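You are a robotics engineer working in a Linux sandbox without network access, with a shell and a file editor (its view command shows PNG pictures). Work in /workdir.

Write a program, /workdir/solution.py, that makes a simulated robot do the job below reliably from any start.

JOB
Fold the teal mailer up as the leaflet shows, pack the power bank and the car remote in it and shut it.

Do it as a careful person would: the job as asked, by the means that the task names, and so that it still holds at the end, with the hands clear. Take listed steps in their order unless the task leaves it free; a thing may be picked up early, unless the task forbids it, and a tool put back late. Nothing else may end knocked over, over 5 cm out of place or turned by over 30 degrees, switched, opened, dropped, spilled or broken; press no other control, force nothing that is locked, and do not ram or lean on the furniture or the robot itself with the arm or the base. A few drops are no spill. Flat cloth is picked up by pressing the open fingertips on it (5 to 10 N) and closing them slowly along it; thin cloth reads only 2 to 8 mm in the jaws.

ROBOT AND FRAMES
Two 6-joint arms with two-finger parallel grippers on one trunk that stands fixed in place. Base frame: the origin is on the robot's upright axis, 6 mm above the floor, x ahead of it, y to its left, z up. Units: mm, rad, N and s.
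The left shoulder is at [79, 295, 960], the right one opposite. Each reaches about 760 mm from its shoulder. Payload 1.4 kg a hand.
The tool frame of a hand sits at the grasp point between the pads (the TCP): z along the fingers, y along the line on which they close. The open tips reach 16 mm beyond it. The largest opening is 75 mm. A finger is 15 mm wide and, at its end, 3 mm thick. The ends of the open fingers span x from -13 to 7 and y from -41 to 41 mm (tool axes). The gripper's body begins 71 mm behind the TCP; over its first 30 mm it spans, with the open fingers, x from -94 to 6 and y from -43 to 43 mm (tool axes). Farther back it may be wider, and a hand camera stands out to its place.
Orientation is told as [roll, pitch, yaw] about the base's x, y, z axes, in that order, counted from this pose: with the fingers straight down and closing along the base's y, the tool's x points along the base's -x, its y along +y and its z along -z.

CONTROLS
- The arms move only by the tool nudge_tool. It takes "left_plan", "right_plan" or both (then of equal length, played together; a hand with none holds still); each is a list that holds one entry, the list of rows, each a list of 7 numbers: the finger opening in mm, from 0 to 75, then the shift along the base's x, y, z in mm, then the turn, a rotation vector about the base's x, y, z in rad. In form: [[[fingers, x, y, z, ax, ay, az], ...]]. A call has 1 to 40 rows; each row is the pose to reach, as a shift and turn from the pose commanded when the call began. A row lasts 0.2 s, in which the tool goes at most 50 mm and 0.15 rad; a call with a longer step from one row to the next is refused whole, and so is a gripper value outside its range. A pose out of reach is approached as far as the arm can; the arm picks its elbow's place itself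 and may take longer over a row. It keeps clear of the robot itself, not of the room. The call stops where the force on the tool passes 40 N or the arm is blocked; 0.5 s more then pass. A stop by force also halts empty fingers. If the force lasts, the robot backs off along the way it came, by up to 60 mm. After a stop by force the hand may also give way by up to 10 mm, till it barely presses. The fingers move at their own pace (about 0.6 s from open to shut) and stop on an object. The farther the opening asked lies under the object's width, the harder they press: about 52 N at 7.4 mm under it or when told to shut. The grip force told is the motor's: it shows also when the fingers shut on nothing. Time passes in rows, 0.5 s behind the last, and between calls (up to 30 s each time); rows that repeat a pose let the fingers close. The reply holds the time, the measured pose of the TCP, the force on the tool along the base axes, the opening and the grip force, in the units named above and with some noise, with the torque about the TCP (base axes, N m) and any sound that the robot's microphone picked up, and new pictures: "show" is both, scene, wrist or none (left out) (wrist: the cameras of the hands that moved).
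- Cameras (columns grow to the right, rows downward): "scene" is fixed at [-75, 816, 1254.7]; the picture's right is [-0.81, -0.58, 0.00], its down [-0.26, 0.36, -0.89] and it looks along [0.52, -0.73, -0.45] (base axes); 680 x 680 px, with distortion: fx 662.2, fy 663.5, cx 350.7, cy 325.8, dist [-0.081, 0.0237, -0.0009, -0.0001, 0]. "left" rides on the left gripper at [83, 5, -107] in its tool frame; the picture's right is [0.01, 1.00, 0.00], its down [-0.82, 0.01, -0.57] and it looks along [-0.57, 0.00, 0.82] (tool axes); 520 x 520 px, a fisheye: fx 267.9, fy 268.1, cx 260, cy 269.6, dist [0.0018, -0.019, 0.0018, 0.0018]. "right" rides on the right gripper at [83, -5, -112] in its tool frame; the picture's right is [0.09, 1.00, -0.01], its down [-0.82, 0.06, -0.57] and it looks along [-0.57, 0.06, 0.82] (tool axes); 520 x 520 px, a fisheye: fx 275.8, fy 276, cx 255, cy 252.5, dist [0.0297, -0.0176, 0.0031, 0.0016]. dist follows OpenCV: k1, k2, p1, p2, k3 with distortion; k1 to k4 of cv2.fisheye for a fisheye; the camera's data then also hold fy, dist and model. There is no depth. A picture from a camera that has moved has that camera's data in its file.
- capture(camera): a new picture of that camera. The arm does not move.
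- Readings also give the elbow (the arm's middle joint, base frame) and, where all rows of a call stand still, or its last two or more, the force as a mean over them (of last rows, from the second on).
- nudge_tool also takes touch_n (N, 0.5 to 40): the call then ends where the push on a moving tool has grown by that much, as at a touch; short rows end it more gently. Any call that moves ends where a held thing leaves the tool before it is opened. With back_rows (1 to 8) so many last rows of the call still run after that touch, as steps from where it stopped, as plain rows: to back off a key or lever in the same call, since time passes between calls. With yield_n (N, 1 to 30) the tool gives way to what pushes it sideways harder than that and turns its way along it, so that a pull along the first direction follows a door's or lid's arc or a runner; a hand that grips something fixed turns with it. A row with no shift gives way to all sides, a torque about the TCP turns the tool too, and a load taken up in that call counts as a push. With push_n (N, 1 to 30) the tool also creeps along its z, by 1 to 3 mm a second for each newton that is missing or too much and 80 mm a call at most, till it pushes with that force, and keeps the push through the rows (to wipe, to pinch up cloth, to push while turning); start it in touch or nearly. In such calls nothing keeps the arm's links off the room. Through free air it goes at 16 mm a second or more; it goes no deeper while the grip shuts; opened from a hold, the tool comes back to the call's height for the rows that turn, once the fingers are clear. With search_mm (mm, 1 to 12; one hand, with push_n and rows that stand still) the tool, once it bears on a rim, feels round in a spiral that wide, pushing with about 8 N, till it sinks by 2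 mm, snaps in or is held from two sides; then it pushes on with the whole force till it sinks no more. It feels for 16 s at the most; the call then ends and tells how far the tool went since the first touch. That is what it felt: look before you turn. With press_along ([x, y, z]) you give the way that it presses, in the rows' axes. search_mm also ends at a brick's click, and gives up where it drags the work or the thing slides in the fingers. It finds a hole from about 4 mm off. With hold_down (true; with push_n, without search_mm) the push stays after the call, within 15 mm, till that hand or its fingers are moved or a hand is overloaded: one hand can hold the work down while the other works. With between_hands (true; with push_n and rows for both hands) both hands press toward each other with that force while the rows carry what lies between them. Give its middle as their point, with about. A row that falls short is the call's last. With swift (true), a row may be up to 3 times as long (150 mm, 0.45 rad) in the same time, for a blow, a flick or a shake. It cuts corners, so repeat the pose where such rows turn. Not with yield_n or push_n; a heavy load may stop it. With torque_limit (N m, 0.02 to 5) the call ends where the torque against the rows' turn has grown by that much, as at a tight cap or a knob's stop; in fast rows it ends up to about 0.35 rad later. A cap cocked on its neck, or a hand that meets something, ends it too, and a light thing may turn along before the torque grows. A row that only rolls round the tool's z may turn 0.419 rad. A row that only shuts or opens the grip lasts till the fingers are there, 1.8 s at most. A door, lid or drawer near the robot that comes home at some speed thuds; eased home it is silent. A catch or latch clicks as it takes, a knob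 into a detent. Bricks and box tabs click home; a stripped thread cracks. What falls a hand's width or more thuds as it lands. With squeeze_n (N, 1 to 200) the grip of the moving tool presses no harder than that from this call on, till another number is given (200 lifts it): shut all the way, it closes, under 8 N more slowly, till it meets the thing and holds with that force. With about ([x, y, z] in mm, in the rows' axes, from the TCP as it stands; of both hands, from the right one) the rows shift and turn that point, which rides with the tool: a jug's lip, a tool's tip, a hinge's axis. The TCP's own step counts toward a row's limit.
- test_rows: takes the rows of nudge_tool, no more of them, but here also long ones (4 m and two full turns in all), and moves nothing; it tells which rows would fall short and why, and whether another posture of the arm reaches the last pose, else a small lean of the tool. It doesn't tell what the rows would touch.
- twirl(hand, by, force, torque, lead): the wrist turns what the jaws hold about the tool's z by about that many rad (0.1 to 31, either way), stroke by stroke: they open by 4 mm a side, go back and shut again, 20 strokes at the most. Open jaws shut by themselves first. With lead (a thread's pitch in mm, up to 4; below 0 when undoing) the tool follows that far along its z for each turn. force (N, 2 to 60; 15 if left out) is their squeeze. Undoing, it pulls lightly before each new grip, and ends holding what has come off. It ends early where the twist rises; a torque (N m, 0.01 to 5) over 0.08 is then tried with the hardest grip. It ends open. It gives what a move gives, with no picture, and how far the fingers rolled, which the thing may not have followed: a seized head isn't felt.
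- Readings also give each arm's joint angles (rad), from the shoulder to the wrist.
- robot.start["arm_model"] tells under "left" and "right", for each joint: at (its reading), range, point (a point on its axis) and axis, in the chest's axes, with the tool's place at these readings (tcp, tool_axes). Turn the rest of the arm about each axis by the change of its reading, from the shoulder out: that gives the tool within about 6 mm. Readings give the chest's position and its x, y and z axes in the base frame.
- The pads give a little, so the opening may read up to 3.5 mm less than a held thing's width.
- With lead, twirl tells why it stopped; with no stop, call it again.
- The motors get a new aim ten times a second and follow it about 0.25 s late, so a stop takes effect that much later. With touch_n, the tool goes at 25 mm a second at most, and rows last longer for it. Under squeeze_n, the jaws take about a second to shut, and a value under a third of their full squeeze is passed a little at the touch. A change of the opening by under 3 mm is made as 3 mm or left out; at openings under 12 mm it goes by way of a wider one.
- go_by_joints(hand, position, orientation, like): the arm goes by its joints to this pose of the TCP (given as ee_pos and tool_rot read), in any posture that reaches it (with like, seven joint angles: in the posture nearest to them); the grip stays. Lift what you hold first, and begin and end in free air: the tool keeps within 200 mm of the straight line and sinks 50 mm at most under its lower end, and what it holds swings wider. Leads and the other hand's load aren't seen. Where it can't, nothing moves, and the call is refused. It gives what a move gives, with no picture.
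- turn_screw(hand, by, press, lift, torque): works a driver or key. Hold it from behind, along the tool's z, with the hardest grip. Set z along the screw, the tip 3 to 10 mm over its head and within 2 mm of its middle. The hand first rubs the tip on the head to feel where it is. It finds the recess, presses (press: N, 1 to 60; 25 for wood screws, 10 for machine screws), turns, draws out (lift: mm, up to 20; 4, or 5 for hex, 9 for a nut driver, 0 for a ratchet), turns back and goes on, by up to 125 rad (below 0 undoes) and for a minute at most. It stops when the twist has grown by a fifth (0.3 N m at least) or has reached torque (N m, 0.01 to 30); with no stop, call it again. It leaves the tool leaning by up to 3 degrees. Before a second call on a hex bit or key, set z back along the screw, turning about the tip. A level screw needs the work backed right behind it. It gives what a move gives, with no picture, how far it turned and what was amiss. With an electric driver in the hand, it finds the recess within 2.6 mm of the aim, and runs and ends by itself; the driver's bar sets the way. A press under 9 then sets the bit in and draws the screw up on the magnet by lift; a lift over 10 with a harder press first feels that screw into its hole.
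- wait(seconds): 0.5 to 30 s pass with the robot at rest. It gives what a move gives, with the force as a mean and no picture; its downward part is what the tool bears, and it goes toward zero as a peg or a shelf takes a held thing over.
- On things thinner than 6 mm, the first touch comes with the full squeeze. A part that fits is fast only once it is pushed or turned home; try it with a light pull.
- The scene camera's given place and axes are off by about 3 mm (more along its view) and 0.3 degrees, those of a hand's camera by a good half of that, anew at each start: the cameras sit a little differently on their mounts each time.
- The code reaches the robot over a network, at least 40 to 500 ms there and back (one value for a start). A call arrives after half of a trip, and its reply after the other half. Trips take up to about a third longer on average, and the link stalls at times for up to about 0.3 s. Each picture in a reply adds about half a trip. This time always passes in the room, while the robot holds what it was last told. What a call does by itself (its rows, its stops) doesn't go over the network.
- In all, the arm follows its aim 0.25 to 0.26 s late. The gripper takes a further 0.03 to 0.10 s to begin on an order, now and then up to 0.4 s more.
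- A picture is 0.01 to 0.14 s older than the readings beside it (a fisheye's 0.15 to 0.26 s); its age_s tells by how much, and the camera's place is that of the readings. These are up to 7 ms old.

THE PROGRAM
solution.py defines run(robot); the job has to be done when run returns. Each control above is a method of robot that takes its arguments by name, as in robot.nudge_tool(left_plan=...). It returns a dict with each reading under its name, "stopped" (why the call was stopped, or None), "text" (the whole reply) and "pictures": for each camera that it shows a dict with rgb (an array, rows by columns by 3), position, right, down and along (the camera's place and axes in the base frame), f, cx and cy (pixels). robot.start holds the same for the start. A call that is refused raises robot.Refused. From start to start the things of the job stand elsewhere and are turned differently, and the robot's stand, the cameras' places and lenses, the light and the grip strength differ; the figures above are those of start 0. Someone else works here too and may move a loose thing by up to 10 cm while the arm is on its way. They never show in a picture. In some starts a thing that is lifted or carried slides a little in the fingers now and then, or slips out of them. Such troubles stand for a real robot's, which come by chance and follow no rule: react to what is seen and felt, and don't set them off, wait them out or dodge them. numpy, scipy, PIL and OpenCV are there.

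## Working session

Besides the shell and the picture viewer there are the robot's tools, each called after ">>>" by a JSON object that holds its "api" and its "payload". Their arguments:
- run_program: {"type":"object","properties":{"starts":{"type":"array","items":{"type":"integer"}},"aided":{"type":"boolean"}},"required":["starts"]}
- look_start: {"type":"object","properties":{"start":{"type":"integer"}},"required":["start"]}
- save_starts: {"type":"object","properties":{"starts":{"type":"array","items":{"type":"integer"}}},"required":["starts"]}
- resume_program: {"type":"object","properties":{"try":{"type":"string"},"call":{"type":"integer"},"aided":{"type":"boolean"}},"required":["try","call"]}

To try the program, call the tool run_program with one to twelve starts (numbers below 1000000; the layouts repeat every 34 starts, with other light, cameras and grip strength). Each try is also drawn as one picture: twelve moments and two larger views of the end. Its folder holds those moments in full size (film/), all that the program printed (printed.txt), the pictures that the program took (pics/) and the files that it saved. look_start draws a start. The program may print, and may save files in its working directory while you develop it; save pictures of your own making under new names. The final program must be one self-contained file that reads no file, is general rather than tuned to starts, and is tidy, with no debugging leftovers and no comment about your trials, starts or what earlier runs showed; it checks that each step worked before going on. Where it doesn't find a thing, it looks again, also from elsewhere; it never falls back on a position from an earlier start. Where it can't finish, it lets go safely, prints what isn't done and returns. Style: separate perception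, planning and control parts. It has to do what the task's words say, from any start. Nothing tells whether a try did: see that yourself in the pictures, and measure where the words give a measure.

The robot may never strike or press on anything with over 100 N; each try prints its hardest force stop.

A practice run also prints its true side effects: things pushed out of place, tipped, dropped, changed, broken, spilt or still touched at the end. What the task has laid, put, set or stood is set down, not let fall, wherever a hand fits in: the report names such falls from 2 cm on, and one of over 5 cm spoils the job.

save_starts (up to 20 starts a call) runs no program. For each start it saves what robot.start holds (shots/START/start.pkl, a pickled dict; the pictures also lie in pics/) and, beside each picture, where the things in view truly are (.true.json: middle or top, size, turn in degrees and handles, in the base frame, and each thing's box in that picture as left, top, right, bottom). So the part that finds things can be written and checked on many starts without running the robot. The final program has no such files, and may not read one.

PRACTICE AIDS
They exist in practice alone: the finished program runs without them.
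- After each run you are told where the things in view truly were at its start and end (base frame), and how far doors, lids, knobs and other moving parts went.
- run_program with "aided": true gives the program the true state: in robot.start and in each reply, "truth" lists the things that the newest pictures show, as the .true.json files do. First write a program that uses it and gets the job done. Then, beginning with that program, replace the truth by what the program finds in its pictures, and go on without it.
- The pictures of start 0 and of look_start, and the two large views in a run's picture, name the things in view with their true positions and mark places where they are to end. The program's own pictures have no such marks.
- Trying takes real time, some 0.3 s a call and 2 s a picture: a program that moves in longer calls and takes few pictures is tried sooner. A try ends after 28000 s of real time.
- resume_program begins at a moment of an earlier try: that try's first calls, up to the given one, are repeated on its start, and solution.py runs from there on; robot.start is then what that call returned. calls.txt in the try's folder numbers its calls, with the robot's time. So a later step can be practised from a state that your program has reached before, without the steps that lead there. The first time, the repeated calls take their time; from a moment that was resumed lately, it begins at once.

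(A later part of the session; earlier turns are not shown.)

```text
truly, at the start (base frame, mm): teal mailer middle [436.0, 122.0, 741.0], turned -62.0 degrees; power bank middle [446.0, -158.0, 748.0], turned 70.0 degrees; teal mailer inside top [440.0, 124.0, 742.0], turned -62.0 degrees; car remote middle [319.0, 436.0, 747.0], turned 101.0 degrees; teal mailer right front ear middle [417.0, -11.0, 741.0], turned to -0.0 degrees (shut 90.0, open 0.0); teal mailer front wall middle [365.0, 84.0, 741.0], turned to 0.0 degrees (shut 90.0, open 0.0); teal mailer left inner wall middle [350.0, 282.0, 741.0], turned to 0.0 degrees (shut 90.0, open 0.0); teal mailer left wall top middle [365.0, 254.0, 741.0], turned to 0.0 degrees (shut 90.0, open 0.0); teal mailer left front ear middle [314.0, 179.0, 741.0], turned to -0.0 degrees (shut 90.0, open 0.0); teal mailer left outer wall middle [380.0, 226.0, 741.0], turned to -0.0 degrees (shut 90.0, open 0.0); teal mailer left back ear middle [455.0, 255.0, 741.0], turned to 0.0 degrees (shut 90.0, open 0.0); teal mailer right outer wall middle [492.0, 19.0, 741.0], turned to -0.0 degrees (shut 90.0, open 0.0); teal mailer right wall top middle [507.0, -10.0, 741.0], turned to 0.0 degrees (shut 90.0, open 0.0); teal mailer right inner wall middle [522.0, -38.0, 741.0], turned to 0.0 degrees (shut 90.0, open 0.0); teal mailer left lid wing middle [532.0, 285.0, 741.0], turned to 0.0 degrees (shut 90.0, open 0.0); teal mailer back wall middle [508.0, 161.0, 741.0], turned to -0.0 degrees (shut 90.0, open 0.0)
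truly, at the end (base frame, mm): teal mailer middle [437.0, 30.0, 741.0], turned -96.0 degrees; teal mailer left wall top middle [446.0, 115.0, 800.0], turned to 79.0 degrees (shut 90.0, open 0.0); teal mailer left outer wall middle [446.0, 118.0, 770.0], turned to 89.6 degrees (shut 90.0, open 0.0); teal mailer left inner wall middle [446.0, 111.0, 772.0], turned to 100.2 degrees (shut 90.0, open 0.0); teal mailer right wall top middle [427.0, -54.0, 799.0], turned to 80.7 degrees (shut 90.0, open 0.0); teal mailer right outer wall middle [427.0, -58.0, 770.0], turned to 89.6 degrees (shut 90.0, open 0.0); teal mailer right inner wall middle [428.0, -51.0, 771.0], turned to 98.5 degrees (shut 90.0, open 0.0); teal mailer front wall middle [384.0, 36.0, 769.0], turned to 89.1 degrees (shut 90.0, open 0.0); teal mailer lid middle [437.0, 30.0, 796.0], turned to 91.3 degrees (shut 90.0, open 0.0)
truly, parts that move: teal mailer right front ear turns from 90 (shut) to 0 (open) degrees: -0 at the start, -70.9 to 163.4 on the way, 89.5 at the end; teal mailer front wall turns from 90 (shut) to 0 (open) degrees: 0 at the start, 0 to 159.7 on the way, 89.1 at the end; teal mailer left inner wall turns from 90 (shut) to 0 (open) degrees: 0 at the start, 0 to 111.4 on the way, 100.2 at the end; teal mailer left wall top turns from 90 (shut) to 0 (open) degrees: 0 at the start, 0 to 98.3 on the way, 79 at the end; teal mailer left front ear turns from 90 (shut) to 0 (open) degrees: -0 at the start, -70.9 to 165.5 on the way, 89.5 at the end; teal mailer left outer wall turns from 90 (shut) to 0 (open) degrees: -0 at the start, -0 to 90.7 on the way, 89.6 at the end; teal mailer left back ear turns from 90 (shut) to 0 (open) degrees: 0 at the start, -41.4 to 158.8 on the way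, 89.5 at the end; teal mailer right outer wall turns from 90 (shut) to 0 (open) degrees: -0 at the start, -0 to 90.6 on the way, 89.6 at the end
The mailer is folded, packed and shut.

start 65595: the program ran to its end; ended at 856 s after 435 calls; force stops 0; side effects: none; picture: runs/108_start65595/film.png
truly, at the start (base frame, mm): teal mailer middle [463.0, 13.0, 751.0], turned -24.0 degrees; power bank middle [389.0, 336.0, 758.0], turned 144.0 degrees; teal mailer inside top [464.0, 17.0, 753.0], turned -24.0 degrees; car remote middle [431.0, -344.0, 757.0], turned 91.0 degrees; teal mailer left inner wall middle [297.0, 88.0, 751.0], turned to 0.0 degrees (shut 90.0, open 0.0); teal mailer left wall top middle [326.0, 75.0, 751.0], turned to 0.0 degrees (shut 90.0, open 0.0); teal mailer left outer wall middle [356.0, 62.0, 751.0], turned to -0.0 degrees (shut 90.0, open 0.0); teal mailer left front ear middle [331.0, -15.0, 751.0], turned to -0.0 degrees (shut 90.0, open 0.0); teal mailer left back ear middle [397.0, 131.0, 751.0], turned to 0.0 degrees (shut 90.0, open 0.0); teal mailer front wall middle [429.0, -61.0, 751.0], turned to 0.0 degrees (shut 90.0, open 0.0); teal mailer left lid wing middle [440.0, 201.0, 751.0], turned to 0.0 degrees (shut 90.0, open 0.0); teal mailer right front ear middle [528.0, -104.0, 751.0], turned to -0.0 degrees (shut 90.0, open 0.0); teal mailer back wall middle [496.0, 88.0, 751.0], turned to -0.0 degrees (shut 90.0, open 0.0); teal mailer lid middle [529.0, 161.0, 751.0], turned to -0.0 degrees (shut 90.0, open 0.0); teal mailer right outer wall middle [570.0, -35.0, 751.0], turned to -0.0 degrees (shut 90.0, open 0.0); teal mailer right wall top middle [599.0, -48.0, 751.0], turned to 0.0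 degrees (shut 90.0, open 0.0)
truly, at the end (base frame, mm): teal mailer middle [453.0, 16.0, 751.0], turned -90.0 degrees; power bank middle [462.0, 36.0, 761.0], turned 89.0 degrees; teal mailer inside top [457.0, 16.0, 753.0], turned -90.0 degrees; car remote middle [455.0, -37.0, 760.0], turned -1.0 degrees; teal mailer left wall top middle [452.0, 101.0, 810.0], turned to 80.9 degrees (shut 90.0, open 0.0); teal mailer left lid wing middle [449.0, 90.0, 808.0], turned to 96.7 degrees (shut 90.0, open 0.0); teal mailer left outer wall middle [452.0, 104.0, 781.0], turned to 89.6 degrees (shut 90.0, open 0.0); teal mailer right wall top middle [453.0, -69.0, 810.0], turned to 82.2 degrees (shut 90.0, open 0.0); teal mailer right lid wing middle [450.0, -61.0, 808.0], turned to 91.7 degrees (shut 90.0, open 0.0); teal mailer right outer wall middle [453.0, -73.0, 781.0], turned to 89.6 degrees (shut 90.0, open 0.0); teal mailer right inner wall middle [453.0, -66.0, 782.0], turned to 97.1 degrees (shut 90.0, open 0.0); teal mailer tuck flap middle [407.0, 15.0, 821.0], turned to 103.6 degrees (shut 90.0, open 0.0); teal mailer lid middle [457.0, 16.0, 828.0], turned to 68.0 degrees (shut 90.0, open 0.0); teal mailer front wall middle [400.0, 15.0, 780.0], turned to 89.7 degrees (shut 90.0, open 0.0)
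truly, parts that move: teal mailer left inner wall turns from 90 (shut) to 0 (open) degrees: 0 at the start, 0 to 108 on the way, 98.3 at the end; teal mailer left wall top turns from 90 (shut) to 0 (open) degrees: 0 at the start, 0 to 98.1 on the way, 80.9 at the end; teal mailer left outer wall turns from 90 (shut) to 0 (open) degrees: -0 at the start, -0 to 90.7 on the way, 89.6 at the end; teal mailer left front ear turns from 90 (shut) to 0 (open) degrees: -0 at the start, -73.4 to 168 on the way, 89.5 at the end; teal mailer left back ear turns from 90 (shut) to 0 (open) degrees: 0 at the start, -47.7 to 166.7 on the way, 89.5 at the end; teal mailer front wall turns from 90 (shut) to 0 (open) degrees: 0 at the start, 0 to 159.7 on the way, 89.7 at the end; teal mailer left lid wing turns from 90 (shut) to 0 (open) degrees: 0 at the start, -15.2 to 164.9 on the way, 96.7 at the end; teal mailer right front ear turns from 90 (shut) to 0 (open) degrees: -0 at the start, -73.4 to 162.5 on the way, 89.5 at the end
Trying again, as the lid does not stay shut
Trying again, as the lid does not stay shut
Stopped, as the tuck flap slipped away. Not done: shut the lid.

start 811108: the program ran to its end; ended at 812 s after 421 calls; force stops 0; side effects: none; picture: runs/108_start811108/film.png
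truly, at the start (base frame, mm): teal mailer middle [397.0, -94.0, 741.0], turned -35.0 degrees; power bank middle [497.0, -446.0, 747.0], turned -175.0 degrees; teal mailer inside top [399.0, -91.0, 742.0], turned -35.0 degrees; car remote middle [377.0, 178.0, 747.0], turned -160.0 degrees; teal mailer left inner wall middle [247.0, 10.0, 741.0], turned to 0.0 degrees (shut 90.0, open 0.0); teal mailer left wall top middle [274.0, -8.0, 741.0], turned to 0.0 degrees (shut 90.0, open 0.0); teal mailer left outer wall middle [300.0, -27.0, 741.0], turned to -0.0 degrees (shut 90.0, open 0.0); teal mailer left back ear middle [354.0, 33.0, 741.0], turned to 0.0 degrees (shut 90.0, open 0.0); teal mailer left front ear middle [262.0, -98.0, 741.0], turned to -0.0 degrees (shut 90.0, open 0.0); teal mailer left lid wing middle [408.0, 95.0, 741.0], turned to 0.0 degrees (shut 90.0, open 0.0); teal mailer back wall middle [443.0, -27.0, 741.0], turned to -0.0 degrees (shut 90.0, open 0.0); teal mailer front wall middle [350.0, -161.0, 741.0], turned to 0.0 degrees (shut 90.0, open 0.0); teal mailer lid middle [489.0, 39.0, 741.0], turned to -0.0 degrees (shut 90.0, open 0.0); teal mailer tuck flap middle [532.0, 101.0, 741.0], turned to -0.0 degrees (shut 90.0, open 0.0); teal mailer right back ear middle [531.0, -90.0, 741.0], turned to 0.0 degrees (shut 90.0, open 0.0); teal mailer right outer wall middle [493.0, -161.0, 741.0], turned to -0.0 degrees (shut 90.0, open 0.0)
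truly, at the end (base frame, mm): teal mailer left wall top middle [434.0, 114.0, 799.0], turned to 81.4 degrees (shut 90.0, open 0.0); teal mailer left outer wall middle [434.0, 117.0, 770.0], turned to 89.6 degrees (shut 90.0, open 0.0); teal mailer left inner wall middle [433.0, 110.0, 771.0], turned to 97.8 degrees (shut 90.0, open 0.0); teal mailer right wall top middle [420.0, -56.0, 799.0], turned to 82.4 degrees (shut 90.0, open 0.0); teal mailer right outer wall middle [420.0, -60.0, 770.0], turned to 89.6 degrees (shut 90.0, open 0.0); teal mailer right inner wall middle [420.0, -52.0, 771.0], turned to 96.8 degrees (shut 90.0, open 0.0); teal mailer right lid wing middle [422.0, -47.0, 775.0], turned to 93.6 degrees (shut 90.0, open 0.0); teal mailer front wall middle [374.0, 33.0, 769.0], turned to 89.1 degrees (shut 90.0, open 0.0); teal mailer lid middle [427.0, 29.0, 796.0], turned to 91.3 degrees (shut 90.0, open 0.0); teal mailer back wall middle [478.0, 25.0, 770.0], turned to 91.3 degrees (shut 90.0, open 0.0)
truly, parts that move: teal mailer left inner wall turns from 90 (shut) to 0 (open) degrees: 0 at the start, 0 to 111.3 on the way, 97.8 at the end; teal mailer left wall top turns from 90 (shut) to 0 (open) degrees: 0 at the start, 0 to 98.5 on the way, 81.4 at the end; teal mailer left outer wall turns from 90 (shut) to 0 (open) degrees: -0 at the start, -0 to 90.6 on the way, 89.6 at the end; teal mailer left back ear turns from 90 (shut) to 0 (open) degrees: 0 at the start, -49.9 to 161.9 on the way, 89.5 at the end; teal mailer left front ear turns from 90 (shut) to 0 (open) degrees: -0 at the start, -76.7 to 163.5 on the way, 89.5 at the end; teal mailer left lid wing turns from 90 (shut) to 0 (open) degrees: 0 at the start, -17.3 to 158.3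 on the way, 92.8 at the end; teal mailer back wall turns from 90 (shut) to 0 (open) degrees: -0 at the start, -0 to 153.9 on the way, 91.3 at the end; teal mailer front wall turns from 90 (shut) to 0 (open) degrees: 0 at the start, 0 to 160.8 on the way, 89.1 at the end
The mailer is folded, packed and shut.
```

```bash
cd /workdir && ls runs | tail -15 && ls runs/108_start65595 runs/108_start65595/film && ls runs/108_start65595/pics | tail -40 && cat runs/108_start65595/printed.txt && wc -l src/*.py solution.py
```

```text
107_start162192
107_start253814
107_start564585
108_start196067
108_start298949
108_start345888
108_start36716
108_start591765
108_start653335
108_start65595
108_start715105
108_start736637
108_start770570
108_start811108
108_start982259
runs/108_start65595:
calls.txt
film
film.png
pics
printed.txt
solution.py

runs/108_start65595/film:
00_0s.png
01_38s.png
02_63s.png
03_100s.png
04_145s.png
05_184s.png
06_271s.png
07_348s.png
08_482s.png
09_662s.png
10_737s.png
11_856s.png
376_right.json
376_right.png
380_right.json
380_right.png
381_left.json
381_left.png
396_right.json
396_right.png
407_right.json
407_right.png
424_left.json
424_left.png
429_right.json
429_right.png
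430_left.json
430_left.png
435_right.json
435_right.png
436_left.json
436_left.png
440_right.json
440_right.png
449_right.json
449_right.png
450_left.json
450_left.png
458_left.json
458_left.png
459_right.json
459_right.png
466_right.json
466_right.png
467_left.json
467_left.png
476_left.json
476_left.png
477_right.json
477_right.png
481_right.json
481_right.png
Trying again, as the lid does not stay shut
Trying again, as the lid does not stay shut
Stopped, as the tuck flap slipped away. Not done: shut the lid.
   127 src/a_geometry.py
   160 src/b_shapes.py
   209 src/c_control.py
   397 src/d_perception.py
    91 src/e_eyes.py
   405 src/f_planning.py
   586 src/g_job.py
  1987 solution.py
  3962 total
```

```bash
cd /workdir && cat src/g_job.py
```

```text
# ================================================================ the job

def attempts(done, count, failure, at_least=0):
    """Count the tries at a step until its check passes."""
    for number in range(count):
        if number >= at_least and done():
            return
        yield number
    if not done():
        raise Trouble(failure)


def both(part, value):
    return {side + ' ' + part: value for side in (LEFT, RIGHT)}


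class Job:
    def __init__(self, robot):
        self.rig = Rig(robot)
        self.eyes = Eyes(self.rig)
        self.side = self.crosswise = self.facing = None
        self.packed, self.covered = set(), 0

    def frame(self, side=1):
        return Frame(self.eyes.mailer.place, side)

    def angle(self, crease):
        return self.eyes.mailer.angles[crease]

    # ------------------------------------------------------------ looking

    def look_from(self, plans):
        self.rig.run(plans, speed=40, turn=0.14, dwell=4)
        for hand in plans:
            self.rig.recentre(hand)
        return [self.eyes.view(hand) for hand in plans]

    def rest(self, *hands):
        self.rig.run({hand: [rest_way(hand, self.eyes.surface)] for hand in hands})

    def retreat(self):
        """Let go of whatever is held, and take the hands out of the way."""
        rig = self.rig
        for hand in HANDS:
            tool = rig.true_pose(hand)
            opening = min(75, rig.opening(hand) + 20) if rig.opening(hand) > 1 else None
            away = shifted(tool @ pose(place=[0, 0, -70]), UP * 30)
            for ways in ([Way(tool, opening)] * 4, [Way(away)], [rest_way(hand, self.eyes.surface)]):
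                with contextlib.suppress(Halted):
                    rig.move(hand, *ways, speed=20, squeeze_n=200)

    def tour(self, hand, ways):
        """The views from those of the ways that the hand gets to."""
        for way in ways:
            try:
                yield from self.look_from({hand: [way]})
            except Halted:
                self.rest(hand)

    def examine(self, plans):
        """Take hands to where they see the mailer and find it; failing that, from higher up."""
        for higher in (40, 40, None):
            views = self.look_from(plans)
            if self.eyes.follow_mailer(views):
                return views
            if higher is None:
                raise NotSeen('the mailer is not to be made out')
            plans = {hand: [Way(shifted(ways[-1].pose, [0, OUTWARD[hand] * 30, higher]))] for hand, ways in plans.items()}

    def find_blank(self):
        """Find the flat blank with both hands at once, which ties their calibrations together."""
        rig, eyes = self.rig, self.eyes
        for plans in ({hand: [blank_watch_way(rig, hand, eyes.mailer.place)] for hand in HANDS},
                      {hand: survey_ways(hand, eyes.surface)[3:4] for hand in HANDS}):
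            if any([eyes.sight_blank(view) for view in self.look_from(plans)]):
                return
        raise NotSeen('the flat mailer is not to be seen')

    def survey(self):
        eyes, views = self.eyes, []
        self.rest(*HANDS)
        for hand in HANDS:
            eyes.touched = True
            for plan in (lambda: survey_ways(hand, eyes.surface), lambda: calibration_ways(self.rig, hand, eyes.mailer.place)):
                for view in self.tour(hand, plan()):
                    eyes.sight_blank(view)
                    views.append(view)
                if eyes.mailer is None:
                    raise NotSeen('the flat mailer is not to be seen')
            self.rest(hand)
        self.find_blank()
        eyes.map_table(views)
        self.side, self.crosswise, self.facing = work_places(eyes.table, eyes.mailer.place)

    # ------------------------------------------------------------ handling the items

    def hand_for(self, name):
        others = [item.place[1, 3] for other, item in self.eyes.items.items() if other != name]
        return LEFT if self.eyes.items[name].place[1, 3] > np.clip(sum(others), -100, 100) else RIGHT

    def look_around_for(self, name):
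        views = []
        self.rest(*HANDS)
        for hand in HANDS:
            views += self.tour(hand, survey_ways(hand, self.eyes.surface)[:4])
            self.rest(hand)
        if not self.eyes.sight_item(views, name):
            raise NotSeen('the %s is not to be seen' % name)

    def look_again_for(self, name):
        hand, items = self.hand_for(name), self.eyes.items
        if not self.eyes.sight_item(self.look_from({hand: [item_watch_way(self.rig, hand, items[name])]}), name):
            del items[name]

    def reach_for(self, name):
        """Bring a hand to just above an item, looking again on the way.

        Gives the hand, the grasp, and whether the item can be packed in that grasp.
        """
        rig, eyes, height = self.rig, self.eyes, 100
        for least in np.linspace(0.76, 0.6, 10):
            if name not in eyes.items:
                self.look_around_for(name)
            item, hand = eyes.items[name], self.hand_for(name)
            best = choose_grasp(rig, hand, item, True)
            grasp = best or choose_grasp(rig, hand, item, False)
            if grasp is None:
                del eyes.items[name]
                break
            way = hover_way(item, grasp, height)
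            if not eyes.sight_item(self.look_from({hand: [way]}), name, least):
                self.look_again_for(name)
                height = 100
                continue
            off = np.linalg.norm(eyes.items[name].place[:3, 3] - item.place[:3, 3])
            if off < 4 and height < 100:
                eyes.items[name] = aligned(eyes.items[name], item)
                return hand, grasp, best is not None
            height = 35 if off < 20 else 100
        raise Trouble('the %s is not to be reached' % name)

    def holds(self, hand, item):
        return self.rig.jaws[hand] < 5 and -6 < self.rig.opening(hand) - item.size[1] < 4

    def check_hold(self, hand, item):
        if not self.holds(hand, item):
            raise Dropped('the %s is not in the fingers' % item.name)

    def pick_up(self, hand, item, grasp):
        self.rig.move(hand, grasp_way(item, grasp), speed=10, dwell=1, squeeze_n=200)
        self.rig.move(hand, grasp_way(item, grasp, 0, 0), dwell=3, carrying=True)
        self.check_hold(hand, item)
        self.rig.move(hand, grasp_way(item, grasp, 18), speed=10, carrying=True)
        self.check_hold(hand, item)

    def set_aside(self, hand, item, grasp, busy):
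        parked = parking_place(self.rig, hand, self.eyes.table, item, grasp, busy)
        self.rig.move(hand, grasp_way(parked, grasp, 18), speed=20, turn=0.1, carrying=True)
        self.rig.move(hand, grasp_way(parked, grasp, -1), speed=6, dwell=2, carrying=True)
        self.check_hold(hand, item)
        self.rig.move(hand, grasp_way(parked, grasp, 0, wide_opening(item)), dwell=2)
        self.eyes.items[item.name] = parked
        if not self.eyes.sight_item(self.look_from({hand: [hover_way(parked, grasp, 100)]}), item.name):
            del self.eyes.items[item.name]

    def handle(self, name, done, busy, pack):
        """Take an item and pack it or set it aside, anew whenever it is missed or lost."""
        rig = self.rig
        for _ in attempts(done, 7, 'the %s could not be moved' % name):
            hand, grasp, packable = self.reach_for(name)
            item = self.eyes.items[name]
            try:
                self.pick_up(hand, item, grasp)
                if pack and packable:
                    self.put_in(hand, item, grasp)
                else:
                    self.set_aside(hand, item, grasp, busy)
            except (Dropped, Halted):
                if self.holds(hand, item):
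                    rig.rise([hand], self.eyes.surface + 100 - rig.true_pose(hand)[2, 3])
                    rig.move(hand, grasp_way(item, grasp, 75), speed=20, turn=0.1)
                    rig.move(hand, grasp_way(item, grasp), speed=8, dwell=2)
                rig.move(hand, Way(rig.true_pose(hand), item.size[1] + 10), dwell=3)
                rig.rise([hand], 100)
            self.rest(hand)
            if pack and packable:
                self.look_into_box(item)

    def clear_space(self):
        items, busy = self.eyes.items, swept(self.eyes.mailer.place, self.crosswise, self.facing)
        for name in USUAL_SIZES:
            self.rest(*HANDS)
            if name in items:
                self.look_again_for(name)
            self.handle(name, lambda: name in items and np.linalg.norm(busy - items[name].place[:3, 3], axis=1).min() > 100,
                        busy, pack=False)
        self.rest(*HANDS)

    def put_in(self, hand, item, grasp):
        rig, frame = self.rig, self.frame(-OUTWARD[hand])
        sizes = {**USUAL_SIZES, **{name: item.size for name, item in self.eyes.items.items()}}
        beside, down, out = packing_ways(frame, item, grasp, (sizes[BANK][0] + sizes[REMOTE][1] + 2) / 2)
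        rig.move(hand, *beside, speed=20, turn=0.1, carrying=True)
        rig.move(hand, *down, speed=8, dwell=2, carrying=True)
        self.check_hold(hand, item)
        rig.move(hand, down[-1]._replace(opening=item.size[1] + 6), dwell=3)
        rig.move(hand, *out, speed=15)

    def look_into_box(self, item):
        """Count an item as packed if the box's floor is covered by that much more than before."""
        self.examine_box()
        self.rig.move(LEFT, aside_way(self.frame(-1)))
        covered = covered_area(*self.look_from({RIGHT: [floor_watch_way(self.frame())]}), self.eyes.mailer)
        if covered - self.covered > 0.4 * item.size[0] * item.size[1]:
            self.packed.add(item.name)
            self.covered = covered
        self.rig.move(RIGHT, aside_way(self.frame()))
        self.rest(*HANDS)

    def pack(self):
        self.rest(*HANDS)
        for name in (REMOTE, BANK):
            self.handle(name, lambda: name in self.packed, swept(self.facing, self.facing), pack=True)

    # ------------------------------------------------------------ folding

    def lay_crosswise(self):
        rig, eyes = self.rig, self.eyes
        for stroke in range(14):
            self.find_blank()
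            shift, turn = slide_between(eyes.mailer.place, self.crosswise)
            if max(np.linalg.norm(shift) / 2.5, abs(turn)) < max(5, stroke):
                return
            drag = drag_stroke(rig, eyes.table, eyes.mailer.place, self.crosswise)
            rig.run({hand: [Way(shifted(ways[0].pose, UP * z), 0) for z in (40, 10)] for hand, ways in drag.items()})
            eyes.touched = True
            with contextlib.suppress(Halted):
                rig.run(drag, speed=8)
            rig.rise(HANDS, 30)
        raise Trouble('the flat mailer could not be slid into reach')

    def lift_flap(self, hand, flap):
        """Crease a flap until it stands far enough off the table for fingers to get under it."""
        rig, span = self.rig, flap.edge - flap.crease + 17
        for attempt in attempts(lambda: self.angle(flap.name) > 13, 8, 'the %s flap could not be lifted' % flap.name):
            roll = (-2.8, -2.8, -3.8, -2)[attempt % 4]
            self.examine({hand: [scoop_way(self.frame(self.side), flap, roll, span, span, z, press=0) for z in (70, 30)]})
            way = partial(scoop_way, self.frame(self.side), flap)
            self.eyes.expect({flap.name: (0, 10, 40)})
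            rig.move(hand, way(roll, span, height=4, press=0), way(roll, span, press=0), way(roll, span), speed=5)
            rig.move(hand, way(roll, span - 6, span - 9), dwell=3)
            rig.move(hand, way(roll, span - 11, 40, ahead=3), dwell=2, squeeze_n=10)
            held = rig.opening(hand)
            rig.move(hand, *[way(angle, held, ahead=3) for angle in np.linspace(roll, 35, 6)[1:]], turn=0.13)
            rig.move(hand, Way(shifted(rig.true_pose(hand), UP * 5), 75), dwell=2, squeeze_n=200)
            self.examine({hand: [way(angle, held, height=z, press=0) for angle, z in ((35, 50), (0, 80))]})

    def raise_walls(self):
        if self.angle('back') < 70:
            self.fold_front()
            self.fold_back()
            self.release_front()

    def fold_front(self):
        """Fold the front wall right over; the frame's right hand stays on it and so pins the mailer to the table."""
        rig, frame = self.rig, self.frame(self.side)
        for attempt in attempts(lambda: self.angle('front') > 135, 3, 'the front wall could not be folded'):
            if attempt:
                self.release_front()
            self.rest(frame.left)
            self.lift_flap(frame.right, FRONT_FLAP)
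            frame = self.frame(self.side)
            sweep, pin = partial(sweep_way, frame, -1), partial(pin_way, frame, (0, 12), -35)
            rig.run({frame.left: [pin(60), pin(12)], frame.right: [sweep(45, 25, 110), sweep(11, 48, 76)]})
            rig.move(frame.left, pin(), pin(press=22), speed=6)
            self.eyes.expect({'front': (0, 160, 175), **both('front ear', (-90, -70, 0))})
            rig.move(frame.right, sweep(5, 48, 66), *[sweep(angle, 48) for angle in (7, 20, 40, 60, 80)], sweep(100, 45),
                     sweep(120, 40), sweep(140, 35), speed=8)
            rig.move(frame.right, sweep(155, 30), sweep(168, 30), speed=1.3)
            rig.move(frame.right, pin_way(frame, (-22, -20), 42, 10, 12), pin_way(frame, (-22, -33), 55, 8, 20), speed=8)
            rig.rise([frame.left], 70)
            self.examine({frame.left: crosswise_watch_ways(frame)[frame.left]})

    def release_front(self):
        frame = self.frame(self.side)
        sweep = partial(sweep_way, frame, -1)
        self.eyes.expect({'front': (0, 95, 120), **both('front ear', (-60, -42, 10))})
        self.rig.move(frame.right, sweep(150, 50, 30, 3), sweep(120, 45, 38), sweep(80, 45), sweep(55, 45, 60),
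                      sweep(55, 45, 110), speed=10)
        self.examine(crosswise_watch_ways(frame))

    def fold_back(self):
        rig, hand = self.rig, self.frame(self.side).left
        for attempt in attempts(lambda: self.angle('back') > 82, 3, 'the back wall does not stand'):
            if self.angle('back') < 10:
                self.lift_flap(hand, TUCK_FLAP)
            frame = self.frame(self.side)
            sweep = partial(sweep_way, frame, 1)
            self.eyes.expect({'back': (0, 90, 115), 'lid': (-25, -2, 10), **both('back ear', (-60, -25, 10))})
            rig.move(hand, sweep(20, 20, 255), sweep(4, 48, 230))
            rig.move(hand, sweep(1.6, 48, 220), sweep(1.7, 48, 200), speed=8)
            rig.move(hand, *[sweep(*row) for row in (
                (10, 48, 196), (25, 48, 188), (45, 45, 182), (65, 45, 170), (85, 45, 150), (100, 45, 140), (115, 45, 135),
                (135, 45, 130))], speed=15)
            rig.move(hand, sweep(138, 45, 90), sweep(140, 40, 48, 3), speed=8)
            rig.move(hand, *[sweep(*row) for row in (
                (150, 30, 48, 6), (156, 22, 48, 10), (160, 15, 48, 15 + 3 * attempt))], speed=3, dwell=30)
< truncated 27 characters >*[sweep(*row) for row in (
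                (140, 40, 48, 2), (120, 45), (100, 48), (80, 48), (60, 48), (30, 48, 130))], speed=15)
            self.examine({hand: crosswise_watch_ways(frame)[hand]})

    def hold_front(self, frame, lean=45):
        """The frame's left hand takes the front wall."""
        rig, hand, way = self.rig, frame.left, partial(hold_way, frame, self.angle('front'), lean=lean)
        rig.move(hand, way(100, 40), way(45), squeeze_n=200)
        rig.move(hand, way(), speed=15, dwell=1)
        rig.move(hand, way(opening=0), dwell=3)
        self.check_card(frame.left)

    def check_card(self, hand):
        if not 0.9 < self.rig.opening(hand) < 12:
            raise Dropped('the card is not in the fingers')

    def let_go(self, frame, lean=45):
        self.rig.move(frame.left, Way(self.rig.true_pose(frame.left), 30), dwell=2)
        self.rig.move(frame.left, hold_way(frame, back=90, lean=lean))
        self.examine_box()

    def faces_robot(self):
        shift, turn = slide_between(self.eyes.mailer.place, self.facing)
        return np.linalg.norm(shift) < 50 and abs(turn) < 15

    def turn_to_face(self):
        rig = self.rig
        for _ in attempts(self.faces_robot, 2, 'the box could not be turned'):
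            frame = self.frame(self.side)
            lean = np.interp(frame.place[0, 3], (365, 490), (17, 32))
            self.rest(frame.right)
            rig.move(frame.left, *[frame.way(point, leaning(170, lean)) for point in (
                [-60, 170, 200], [-70, 100, 245], [-80, -40, 245])])
            self.hold_front(frame, lean)
            step = difference(self.facing, frame.place)
            frames = [Frame(displaced(frame.place, step * np.repeat([part ** 2, part], 3)), self.side)
                      for part in np.linspace(0, 1, 8)]
            rig.move(frame.left, *[hold_way(each, 86, 3, lean=lean) for each in frames],
                     hold_way(frames[-1], 86, lean=lean), turn=0.08)
            self.check_card(frame.left)
            self.eyes.mailer = self.eyes.mailer._replace(place=self.facing)
            self.let_go(frames[-1], lean)

    def holding(self, side, *steps):
        """Do steps on one side of the box while the other hand holds the front wall upright."""
        frame = self.frame(side)
        self.rig.move(frame.right, aside_way(frame))
        self.hold_front(frame)
        self.rig.move(frame.left, hold_way(frame, press=6))
        for step in steps:
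            step(side)
        self.let_go(self.frame(side))

    def fold_ears(self, side):
        hand = self.frame(side).right
        for s, ear in ((1, hand + ' back ear'), (-1, hand + ' front ear')):
            for _ in attempts(lambda: self.angle(ear) > 60, 3, 'the %s does not stay in' % ear, at_least=1):
                frame = self.frame(side)
                behind, fold, away = ear_ways(frame, s)
                self.eyes.expect({'back': (55, 82, 100), ear: (-50, 88, 115)})
                self.rig.move(hand, *behind)
                self.rig.move(hand, *fold, speed=12, dwell=15)
                self.rig.move(hand, *away)
                self.examine({hand: [box_watch_way(frame)]})

    def raise_side(self, side):
        rig, hand = self.rig, self.frame(side).right
        for _ in attempts(lambda: self.angle(hand + ' outer') > 30, 3, 'the %s side wall could not be raised' % hand):
            self.fold_ears(side)
            frame = self.frame(side)
            under = partial(under_side_way, frame)
            self.eyes.expect({'back': (55, 82, 100), hand + ' outer': (0, 48, 70)})
            rig.run({frame.left: [hold_way(tipped(frame, 6, 4))], hand: [under(20, 157), under(4.4, 142)]})
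            rig.move(hand, under(6, 104), speed=15)
            rig.run({frame.left: [hold_way(frame, press=6)], hand: [under(15, 100)]})
            rig.move(hand, under(35, 95, 1), under(55, 92, 1.5), under(75, 90, 2), under(90, 90, 2), under(97, 70, 3), speed=15)
            rig.move(hand, under(75, 90), under(55, 92), under(30, 95), under(22, 150), under(45, 190))
            self.examine({hand: [box_watch_way(frame)]})

    def right_back(self, side):
        for _ in range(2):
            if self.angle('back') < 87:
                frame = self.frame(side)
                self.eyes.expect({'back': (55, 88, 100)})
                self.rig.move(frame.right, *[poke_way(frame, point, azimuth) for *point, azimuth in (
                    (230, 0, 150, -14), (220, 122, 90, -20), (170, 122, 75, -18), (92, 122, 80, -14))])
                self.rig.move(frame.right, poke_way(frame, [92, 54, 80], -8), speed=12)
                self.rig.move(frame.right, *[poke_way(frame, point, -8) for point in (
                    [92, 85, 80], [220, 85, 80], [230, 0, 150])])
                self.examine({frame.right: [box_watch_way(frame)]})

    def latch(self, frame, clicks):
        """Pinch the inner wall home, let its tabs sink in while one finger holds it there, and press until they click."""
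        rig, hand, at = self.rig, frame.right, partial(side_way, frame)
        for outward in (6, 8, 10, 12):
            rig.move(hand, at(79, 28, 0, 10, jaws=0), dwell=4)
            rig.run({hand: [at(80, 26, -3, 10, [outward, 0, -4], jaws=0)],
                     frame.left: [hold_way(frame, press=6, pull=outward)]}, dwell=2)
            rig.move(hand, at(81, 26, -3, 13, [outward, 0, -4]), dwell=3)
            rig.move(hand, at(81, 16, -3, 13, [outward, 0, -6]), speed=2, dwell=2)
            rig.move(hand, at(80, 18, -2, 10, [outward, 0, -4], jaws=0), dwell=3)
            for z, press in ((16, 4), (13, 6), (10, 8), (8, 10), (6, 12)):
                if rig.clicks < clicks and rig.push(hand) < 28:
                    rig.run({hand: [at(79, z, 0, 10, DOWN * press, jaws=0)], frame.left: [hold_way(frame, press=6)]},
                            speed=3, dwell=2)
            if rig.clicks >= clicks:
                return
            rig.move(hand, at(80, 20, -2, 13, [outward / 2, 0, 0]), dwell=2)
            rig.move(hand, at(79, 28, 0, 13), speed=4)

    def roll_side(self, side):
        rig, hand = self.rig, self.frame(side).right
        for _ in attempts(lambda: hand + ' inner' in self.eyes.locked, 4, 'the %s side wall does not latch' % hand):
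            self.right_back(side)
            frame, clicks = self.frame(side), rig.clicks
            behind, upright, roll = rolling_ways(frame, self.angle(hand + ' top') + self.angle(hand + ' inner') > 30)
            self.eyes.expect({hand + ' outer': (20, 52, 90), hand + ' top': (0, 52, 90), hand + ' inner': (-10, 50, 110)})
            rig.move(hand, *behind)
            rig.move(hand, *upright, speed=15)
            for way in roll:
                rig.move(hand, way, speed=6, dwell=1)
                if rig.push(hand) > 20:
                    rig.rise([hand], 60)
                    break
            else:
                self.latch(frame, clicks + 2)
                if rig.clicks > clicks:
                    self.eyes.lock({hand + ' ' + part: angle for part, angle in LATCHED.items()})
                rig.move(hand, side_way(frame, 75, 20, 0, 20), dwell=3)
                rig.move(hand, side_way(frame, 72, 75, 0, 26, y=-30))
            self.examine({hand: [box_watch_way(frame)]})

    # ------------------------------------------------------------ shutting

    def examine_box(self):
        self.examine({self.frame(side).right: [box_watch_way(self.frame(side))] for side in (1, -1)})

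    def fold_against(self, frame, hold, ways, dwell):
        """The frame's right hand folds a flap while the left one braces the lid; where that gives way, it goes along."""
        rig, (behind, fold, away) = self.rig, ways
        in_hand = inverse(rig.true_pose(frame.left)) @ frame.place

        def taken_along(way):
            place = levelled(rig.true_pose(frame.left) @ in_hand, frame.place[2, 3])
            return way._replace(pose=place @ inverse(frame.place) @ way.pose)

        rig.move(frame.right, *behind)
        for way in fold:
            rig.run({frame.right: [taken_along(way)], frame.left: [braced(hold, way)]}, speed=12, dwell=dwell * (way is fold[-1]))
        rig.run({frame.right: [taken_along(way) for way in away], frame.left: [hold]}, speed=20)
        self.examine({frame.right: [box_watch_way(frame)]})

    def fold_wing(self, side, hold, least, end, dwell):
        wing = self.frame(side).right + ' wing'
        for attempt in attempts(lambda: self.angle(wing) > least, 3, 'the lid\'s %s does not stay in' % wing):
            self.eyes.expect({wing: (0, least + 10, 120)})
            self.fold_against(self.frame(side), hold, wing_ways(self.frame(side), end, 3.5 + attempt), dwell)

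    def fold_flaps(self):
        rig = self.rig
        self.examine_box()
        if self.angle('left wing') > 84:
            return
        frame = self.frame()
        hold = lid_grip_way(frame, opening=0, press=5)
        rig.move(LEFT, lid_grip_way(frame, 130, 50), lid_grip_way(frame, 70), squeeze_n=200)
        rig.move(LEFT, lid_grip_way(frame), speed=15)
        rig.move(LEFT, lid_grip_way(frame, opening=0), dwell=3)
        self.check_card(LEFT)
        rig.move(LEFT, hold)
        for attempt in attempts(lambda: self.angle('tuck') > 60, 3, 'the tuck flap does not stay folded'):
            self.eyes.expect({'tuck': (0, 70, 110)})
            self.fold_against(self.frame(), hold, tuck_ways(self.frame(), 5.5 + attempt), 2)
        self.fold_wing(1, hold, 60, 150, 1)
        fork = partial(fork_way, self.frame(-1))
        rig.move(RIGHT, fork(-120, 35), fork(-90, 35))
        rig.move(RIGHT, fork(-45, 35), fork(-45, 20), speed=12)
        rig.move(RIGHT, fork(-45, 8, 0), dwell=5)
        self.check_card(RIGHT)
        rig.move(LEFT, *[lid_grip_way(frame)] * 2, lid_grip_way(frame, opening=30), dwell=2)
        rig.move(LEFT, lid_grip_way(frame, 110))
        self.eyes.expect({'right wing': (171, 172, 173)})
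        self.fold_wing(-1, fork(-45, 8, 0), 84, 168, 30)
        self.eyes.expect({'right wing': (30, 102, 120)})
        rig.move(RIGHT, fork(-45, 35), dwell=2)
        rig.move(RIGHT, fork(-90, 35), fork(-150, 35))
        self.examine_box()

    def spread_wings(self):
        """Ease each wing out until it stands square, so that it will pass between the side wall and the contents."""
        for side in (1, -1):
            hand = self.frame(side).right
            for attempt in attempts(lambda: self.angle(hand + ' wing') < 97, 3, 'the %s wing stands too far in' % hand):
                spread = partial(spread_way, self.frame(side))
                self.eyes.expect({hand + ' wing': (75, 93, 115)})
                self.rig.move(hand, spread(140, -30), spread(48, -20), spread(48, 10))
                self.rig.move(hand, spread(70 + 2 * attempt, 10), speed=6, dwell=1)
                self.rig.move(hand, spread(55, 10), spread(55, -20), spread(140, -40))
                self.examine_box()

    def check_shut(self):
        views = self.examine({self.frame(side).right: [lid_watch_way(self.frame(side))] for side in (1, -1)})
        if min(teal_above(view, self.eyes.mailer.place) for view in views) > 0.15:
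            raise Trouble('the lid does not stay shut')

    def catch_tuck(self):
        """Take the lid and its tuck flap between the left hand's fingers; the lid tips forward as the flap is pressed."""
        frame, lid = self.frame(), max(0, self.angle('lid'))
        wedge = partial(wedge_way, frame)
        self.eyes.expect({'lid': (-10, lid + 5, 90), 'tuck': (40, 130, 145)})
        self.rig.move(LEFT, wedge(lid, 65, 0, 50, -170, 25, 0), wedge(lid, 65, 0, 50, 0, 20, 0), wedge(lid - 1, 68, 0, 50, lag=0))
        self.rig.move(LEFT, *[wedge(lid + more, *row) for more, *row in (
            (6, 77, 2.5, 50), (10, 88, 4, 48), (9, 105, 6, 42), (7, 124, 8))], speed=6, dwell=1)
        self.examine({RIGHT: [box_watch_way(frame)]})
        self.eyes.expect({'lid': (-10, 90, 93), 'tuck': (-40, 88, 110)})
        if self.angle('tuck') < 100:
            raise Dropped('the tuck flap slipped away')

    def shut(self):
        """Bring the lid down with the tuck flap held in, then press it home."""
        rig, wide_open = self.rig, self.angle('lid') < 68
        if wide_open:
            self.catch_tuck()
        frame = self.frame()
        self.eyes.expect({'lid': (-10, 90, 93), 'tuck': (-40, 88, 110)})
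        rig.move(RIGHT, aside_way(frame))
        if wide_open:
            rig.move(LEFT, *[wedge_way(frame, lid, 124) for lid in np.linspace(min(68, self.angle('lid') + 10), 68, 5)], speed=6)
            rig.move(LEFT, shut_way(frame, 70, 3, 35, 45), shut_way(frame, 74, 3), speed=8)
        else:
            rig.move(LEFT, shut_way(frame, 20), shut_way(frame, 60))
        rig.move(LEFT, *[shut_way(frame, *row) for row in ((80, 6), (88, 7), (90, 12), (90, 22))], speed=4, dwell=5)
        rig.move(LEFT, *[shut_way(frame, lid) for lid in (90, 85, 75, 60)], speed=6)
        rig.move(LEFT, shut_way(frame, 30), box_watch_way(self.frame(-1)))
        self.check_shut()

    # ------------------------------------------------------------ the whole

    def steps(self):
        return [
            ('find the mailer', self.survey),
            ('clear the table around it', self.clear_space),
            ('slide it into reach', self.lay_crosswise),
            ('fold up the front and the back wall', self.raise_walls),
            ('turn the box', self.turn_to_face),
            ('fold the ears in', lambda: self.holding(self.side, self.fold_ears)),
            ('fold the first side wall', lambda: self.holding(-self.side, self.raise_side, self.roll_side)),
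            ('fold the second side wall', lambda: self.holding(self.side, self.raise_side, self.roll_side)),
            ('pack the car remote and the power bank', self.pack),
            ('fold the flaps of the lid', self.fold_flaps),
            ('set its wings square', self.spread_wings),
            ('shut the lid', self.shut)]

    def persist(self, step):
        """Do a step; where it goes wrong, let go, look at how things stand and begin it again."""
        for tries_left in (2, 1, 0):
            try:
                if tries_left < 2 and self.facing is not None:
                    self.examine({hand: [overview_way(self.rig, hand, self.eyes.mailer.place)] for hand in HANDS})
                return step()
            except Trouble as trouble:
                if not tries_left:
                    raise
                print('Trying again, as', trouble)
                self.retreat()


def run(robot):
    job = Job(robot)
    steps = job.steps()
    try:
        while steps:
            job.persist(steps[0][1])
            steps.pop(0)
        print('The mailer is folded, packed and shut.')
    except Exception as trouble:
        print('Stopped, as %s. Not done: %s.' % (trouble, '; '.join(name for name, _ in steps)))
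    finally:
        job.retreat()
```

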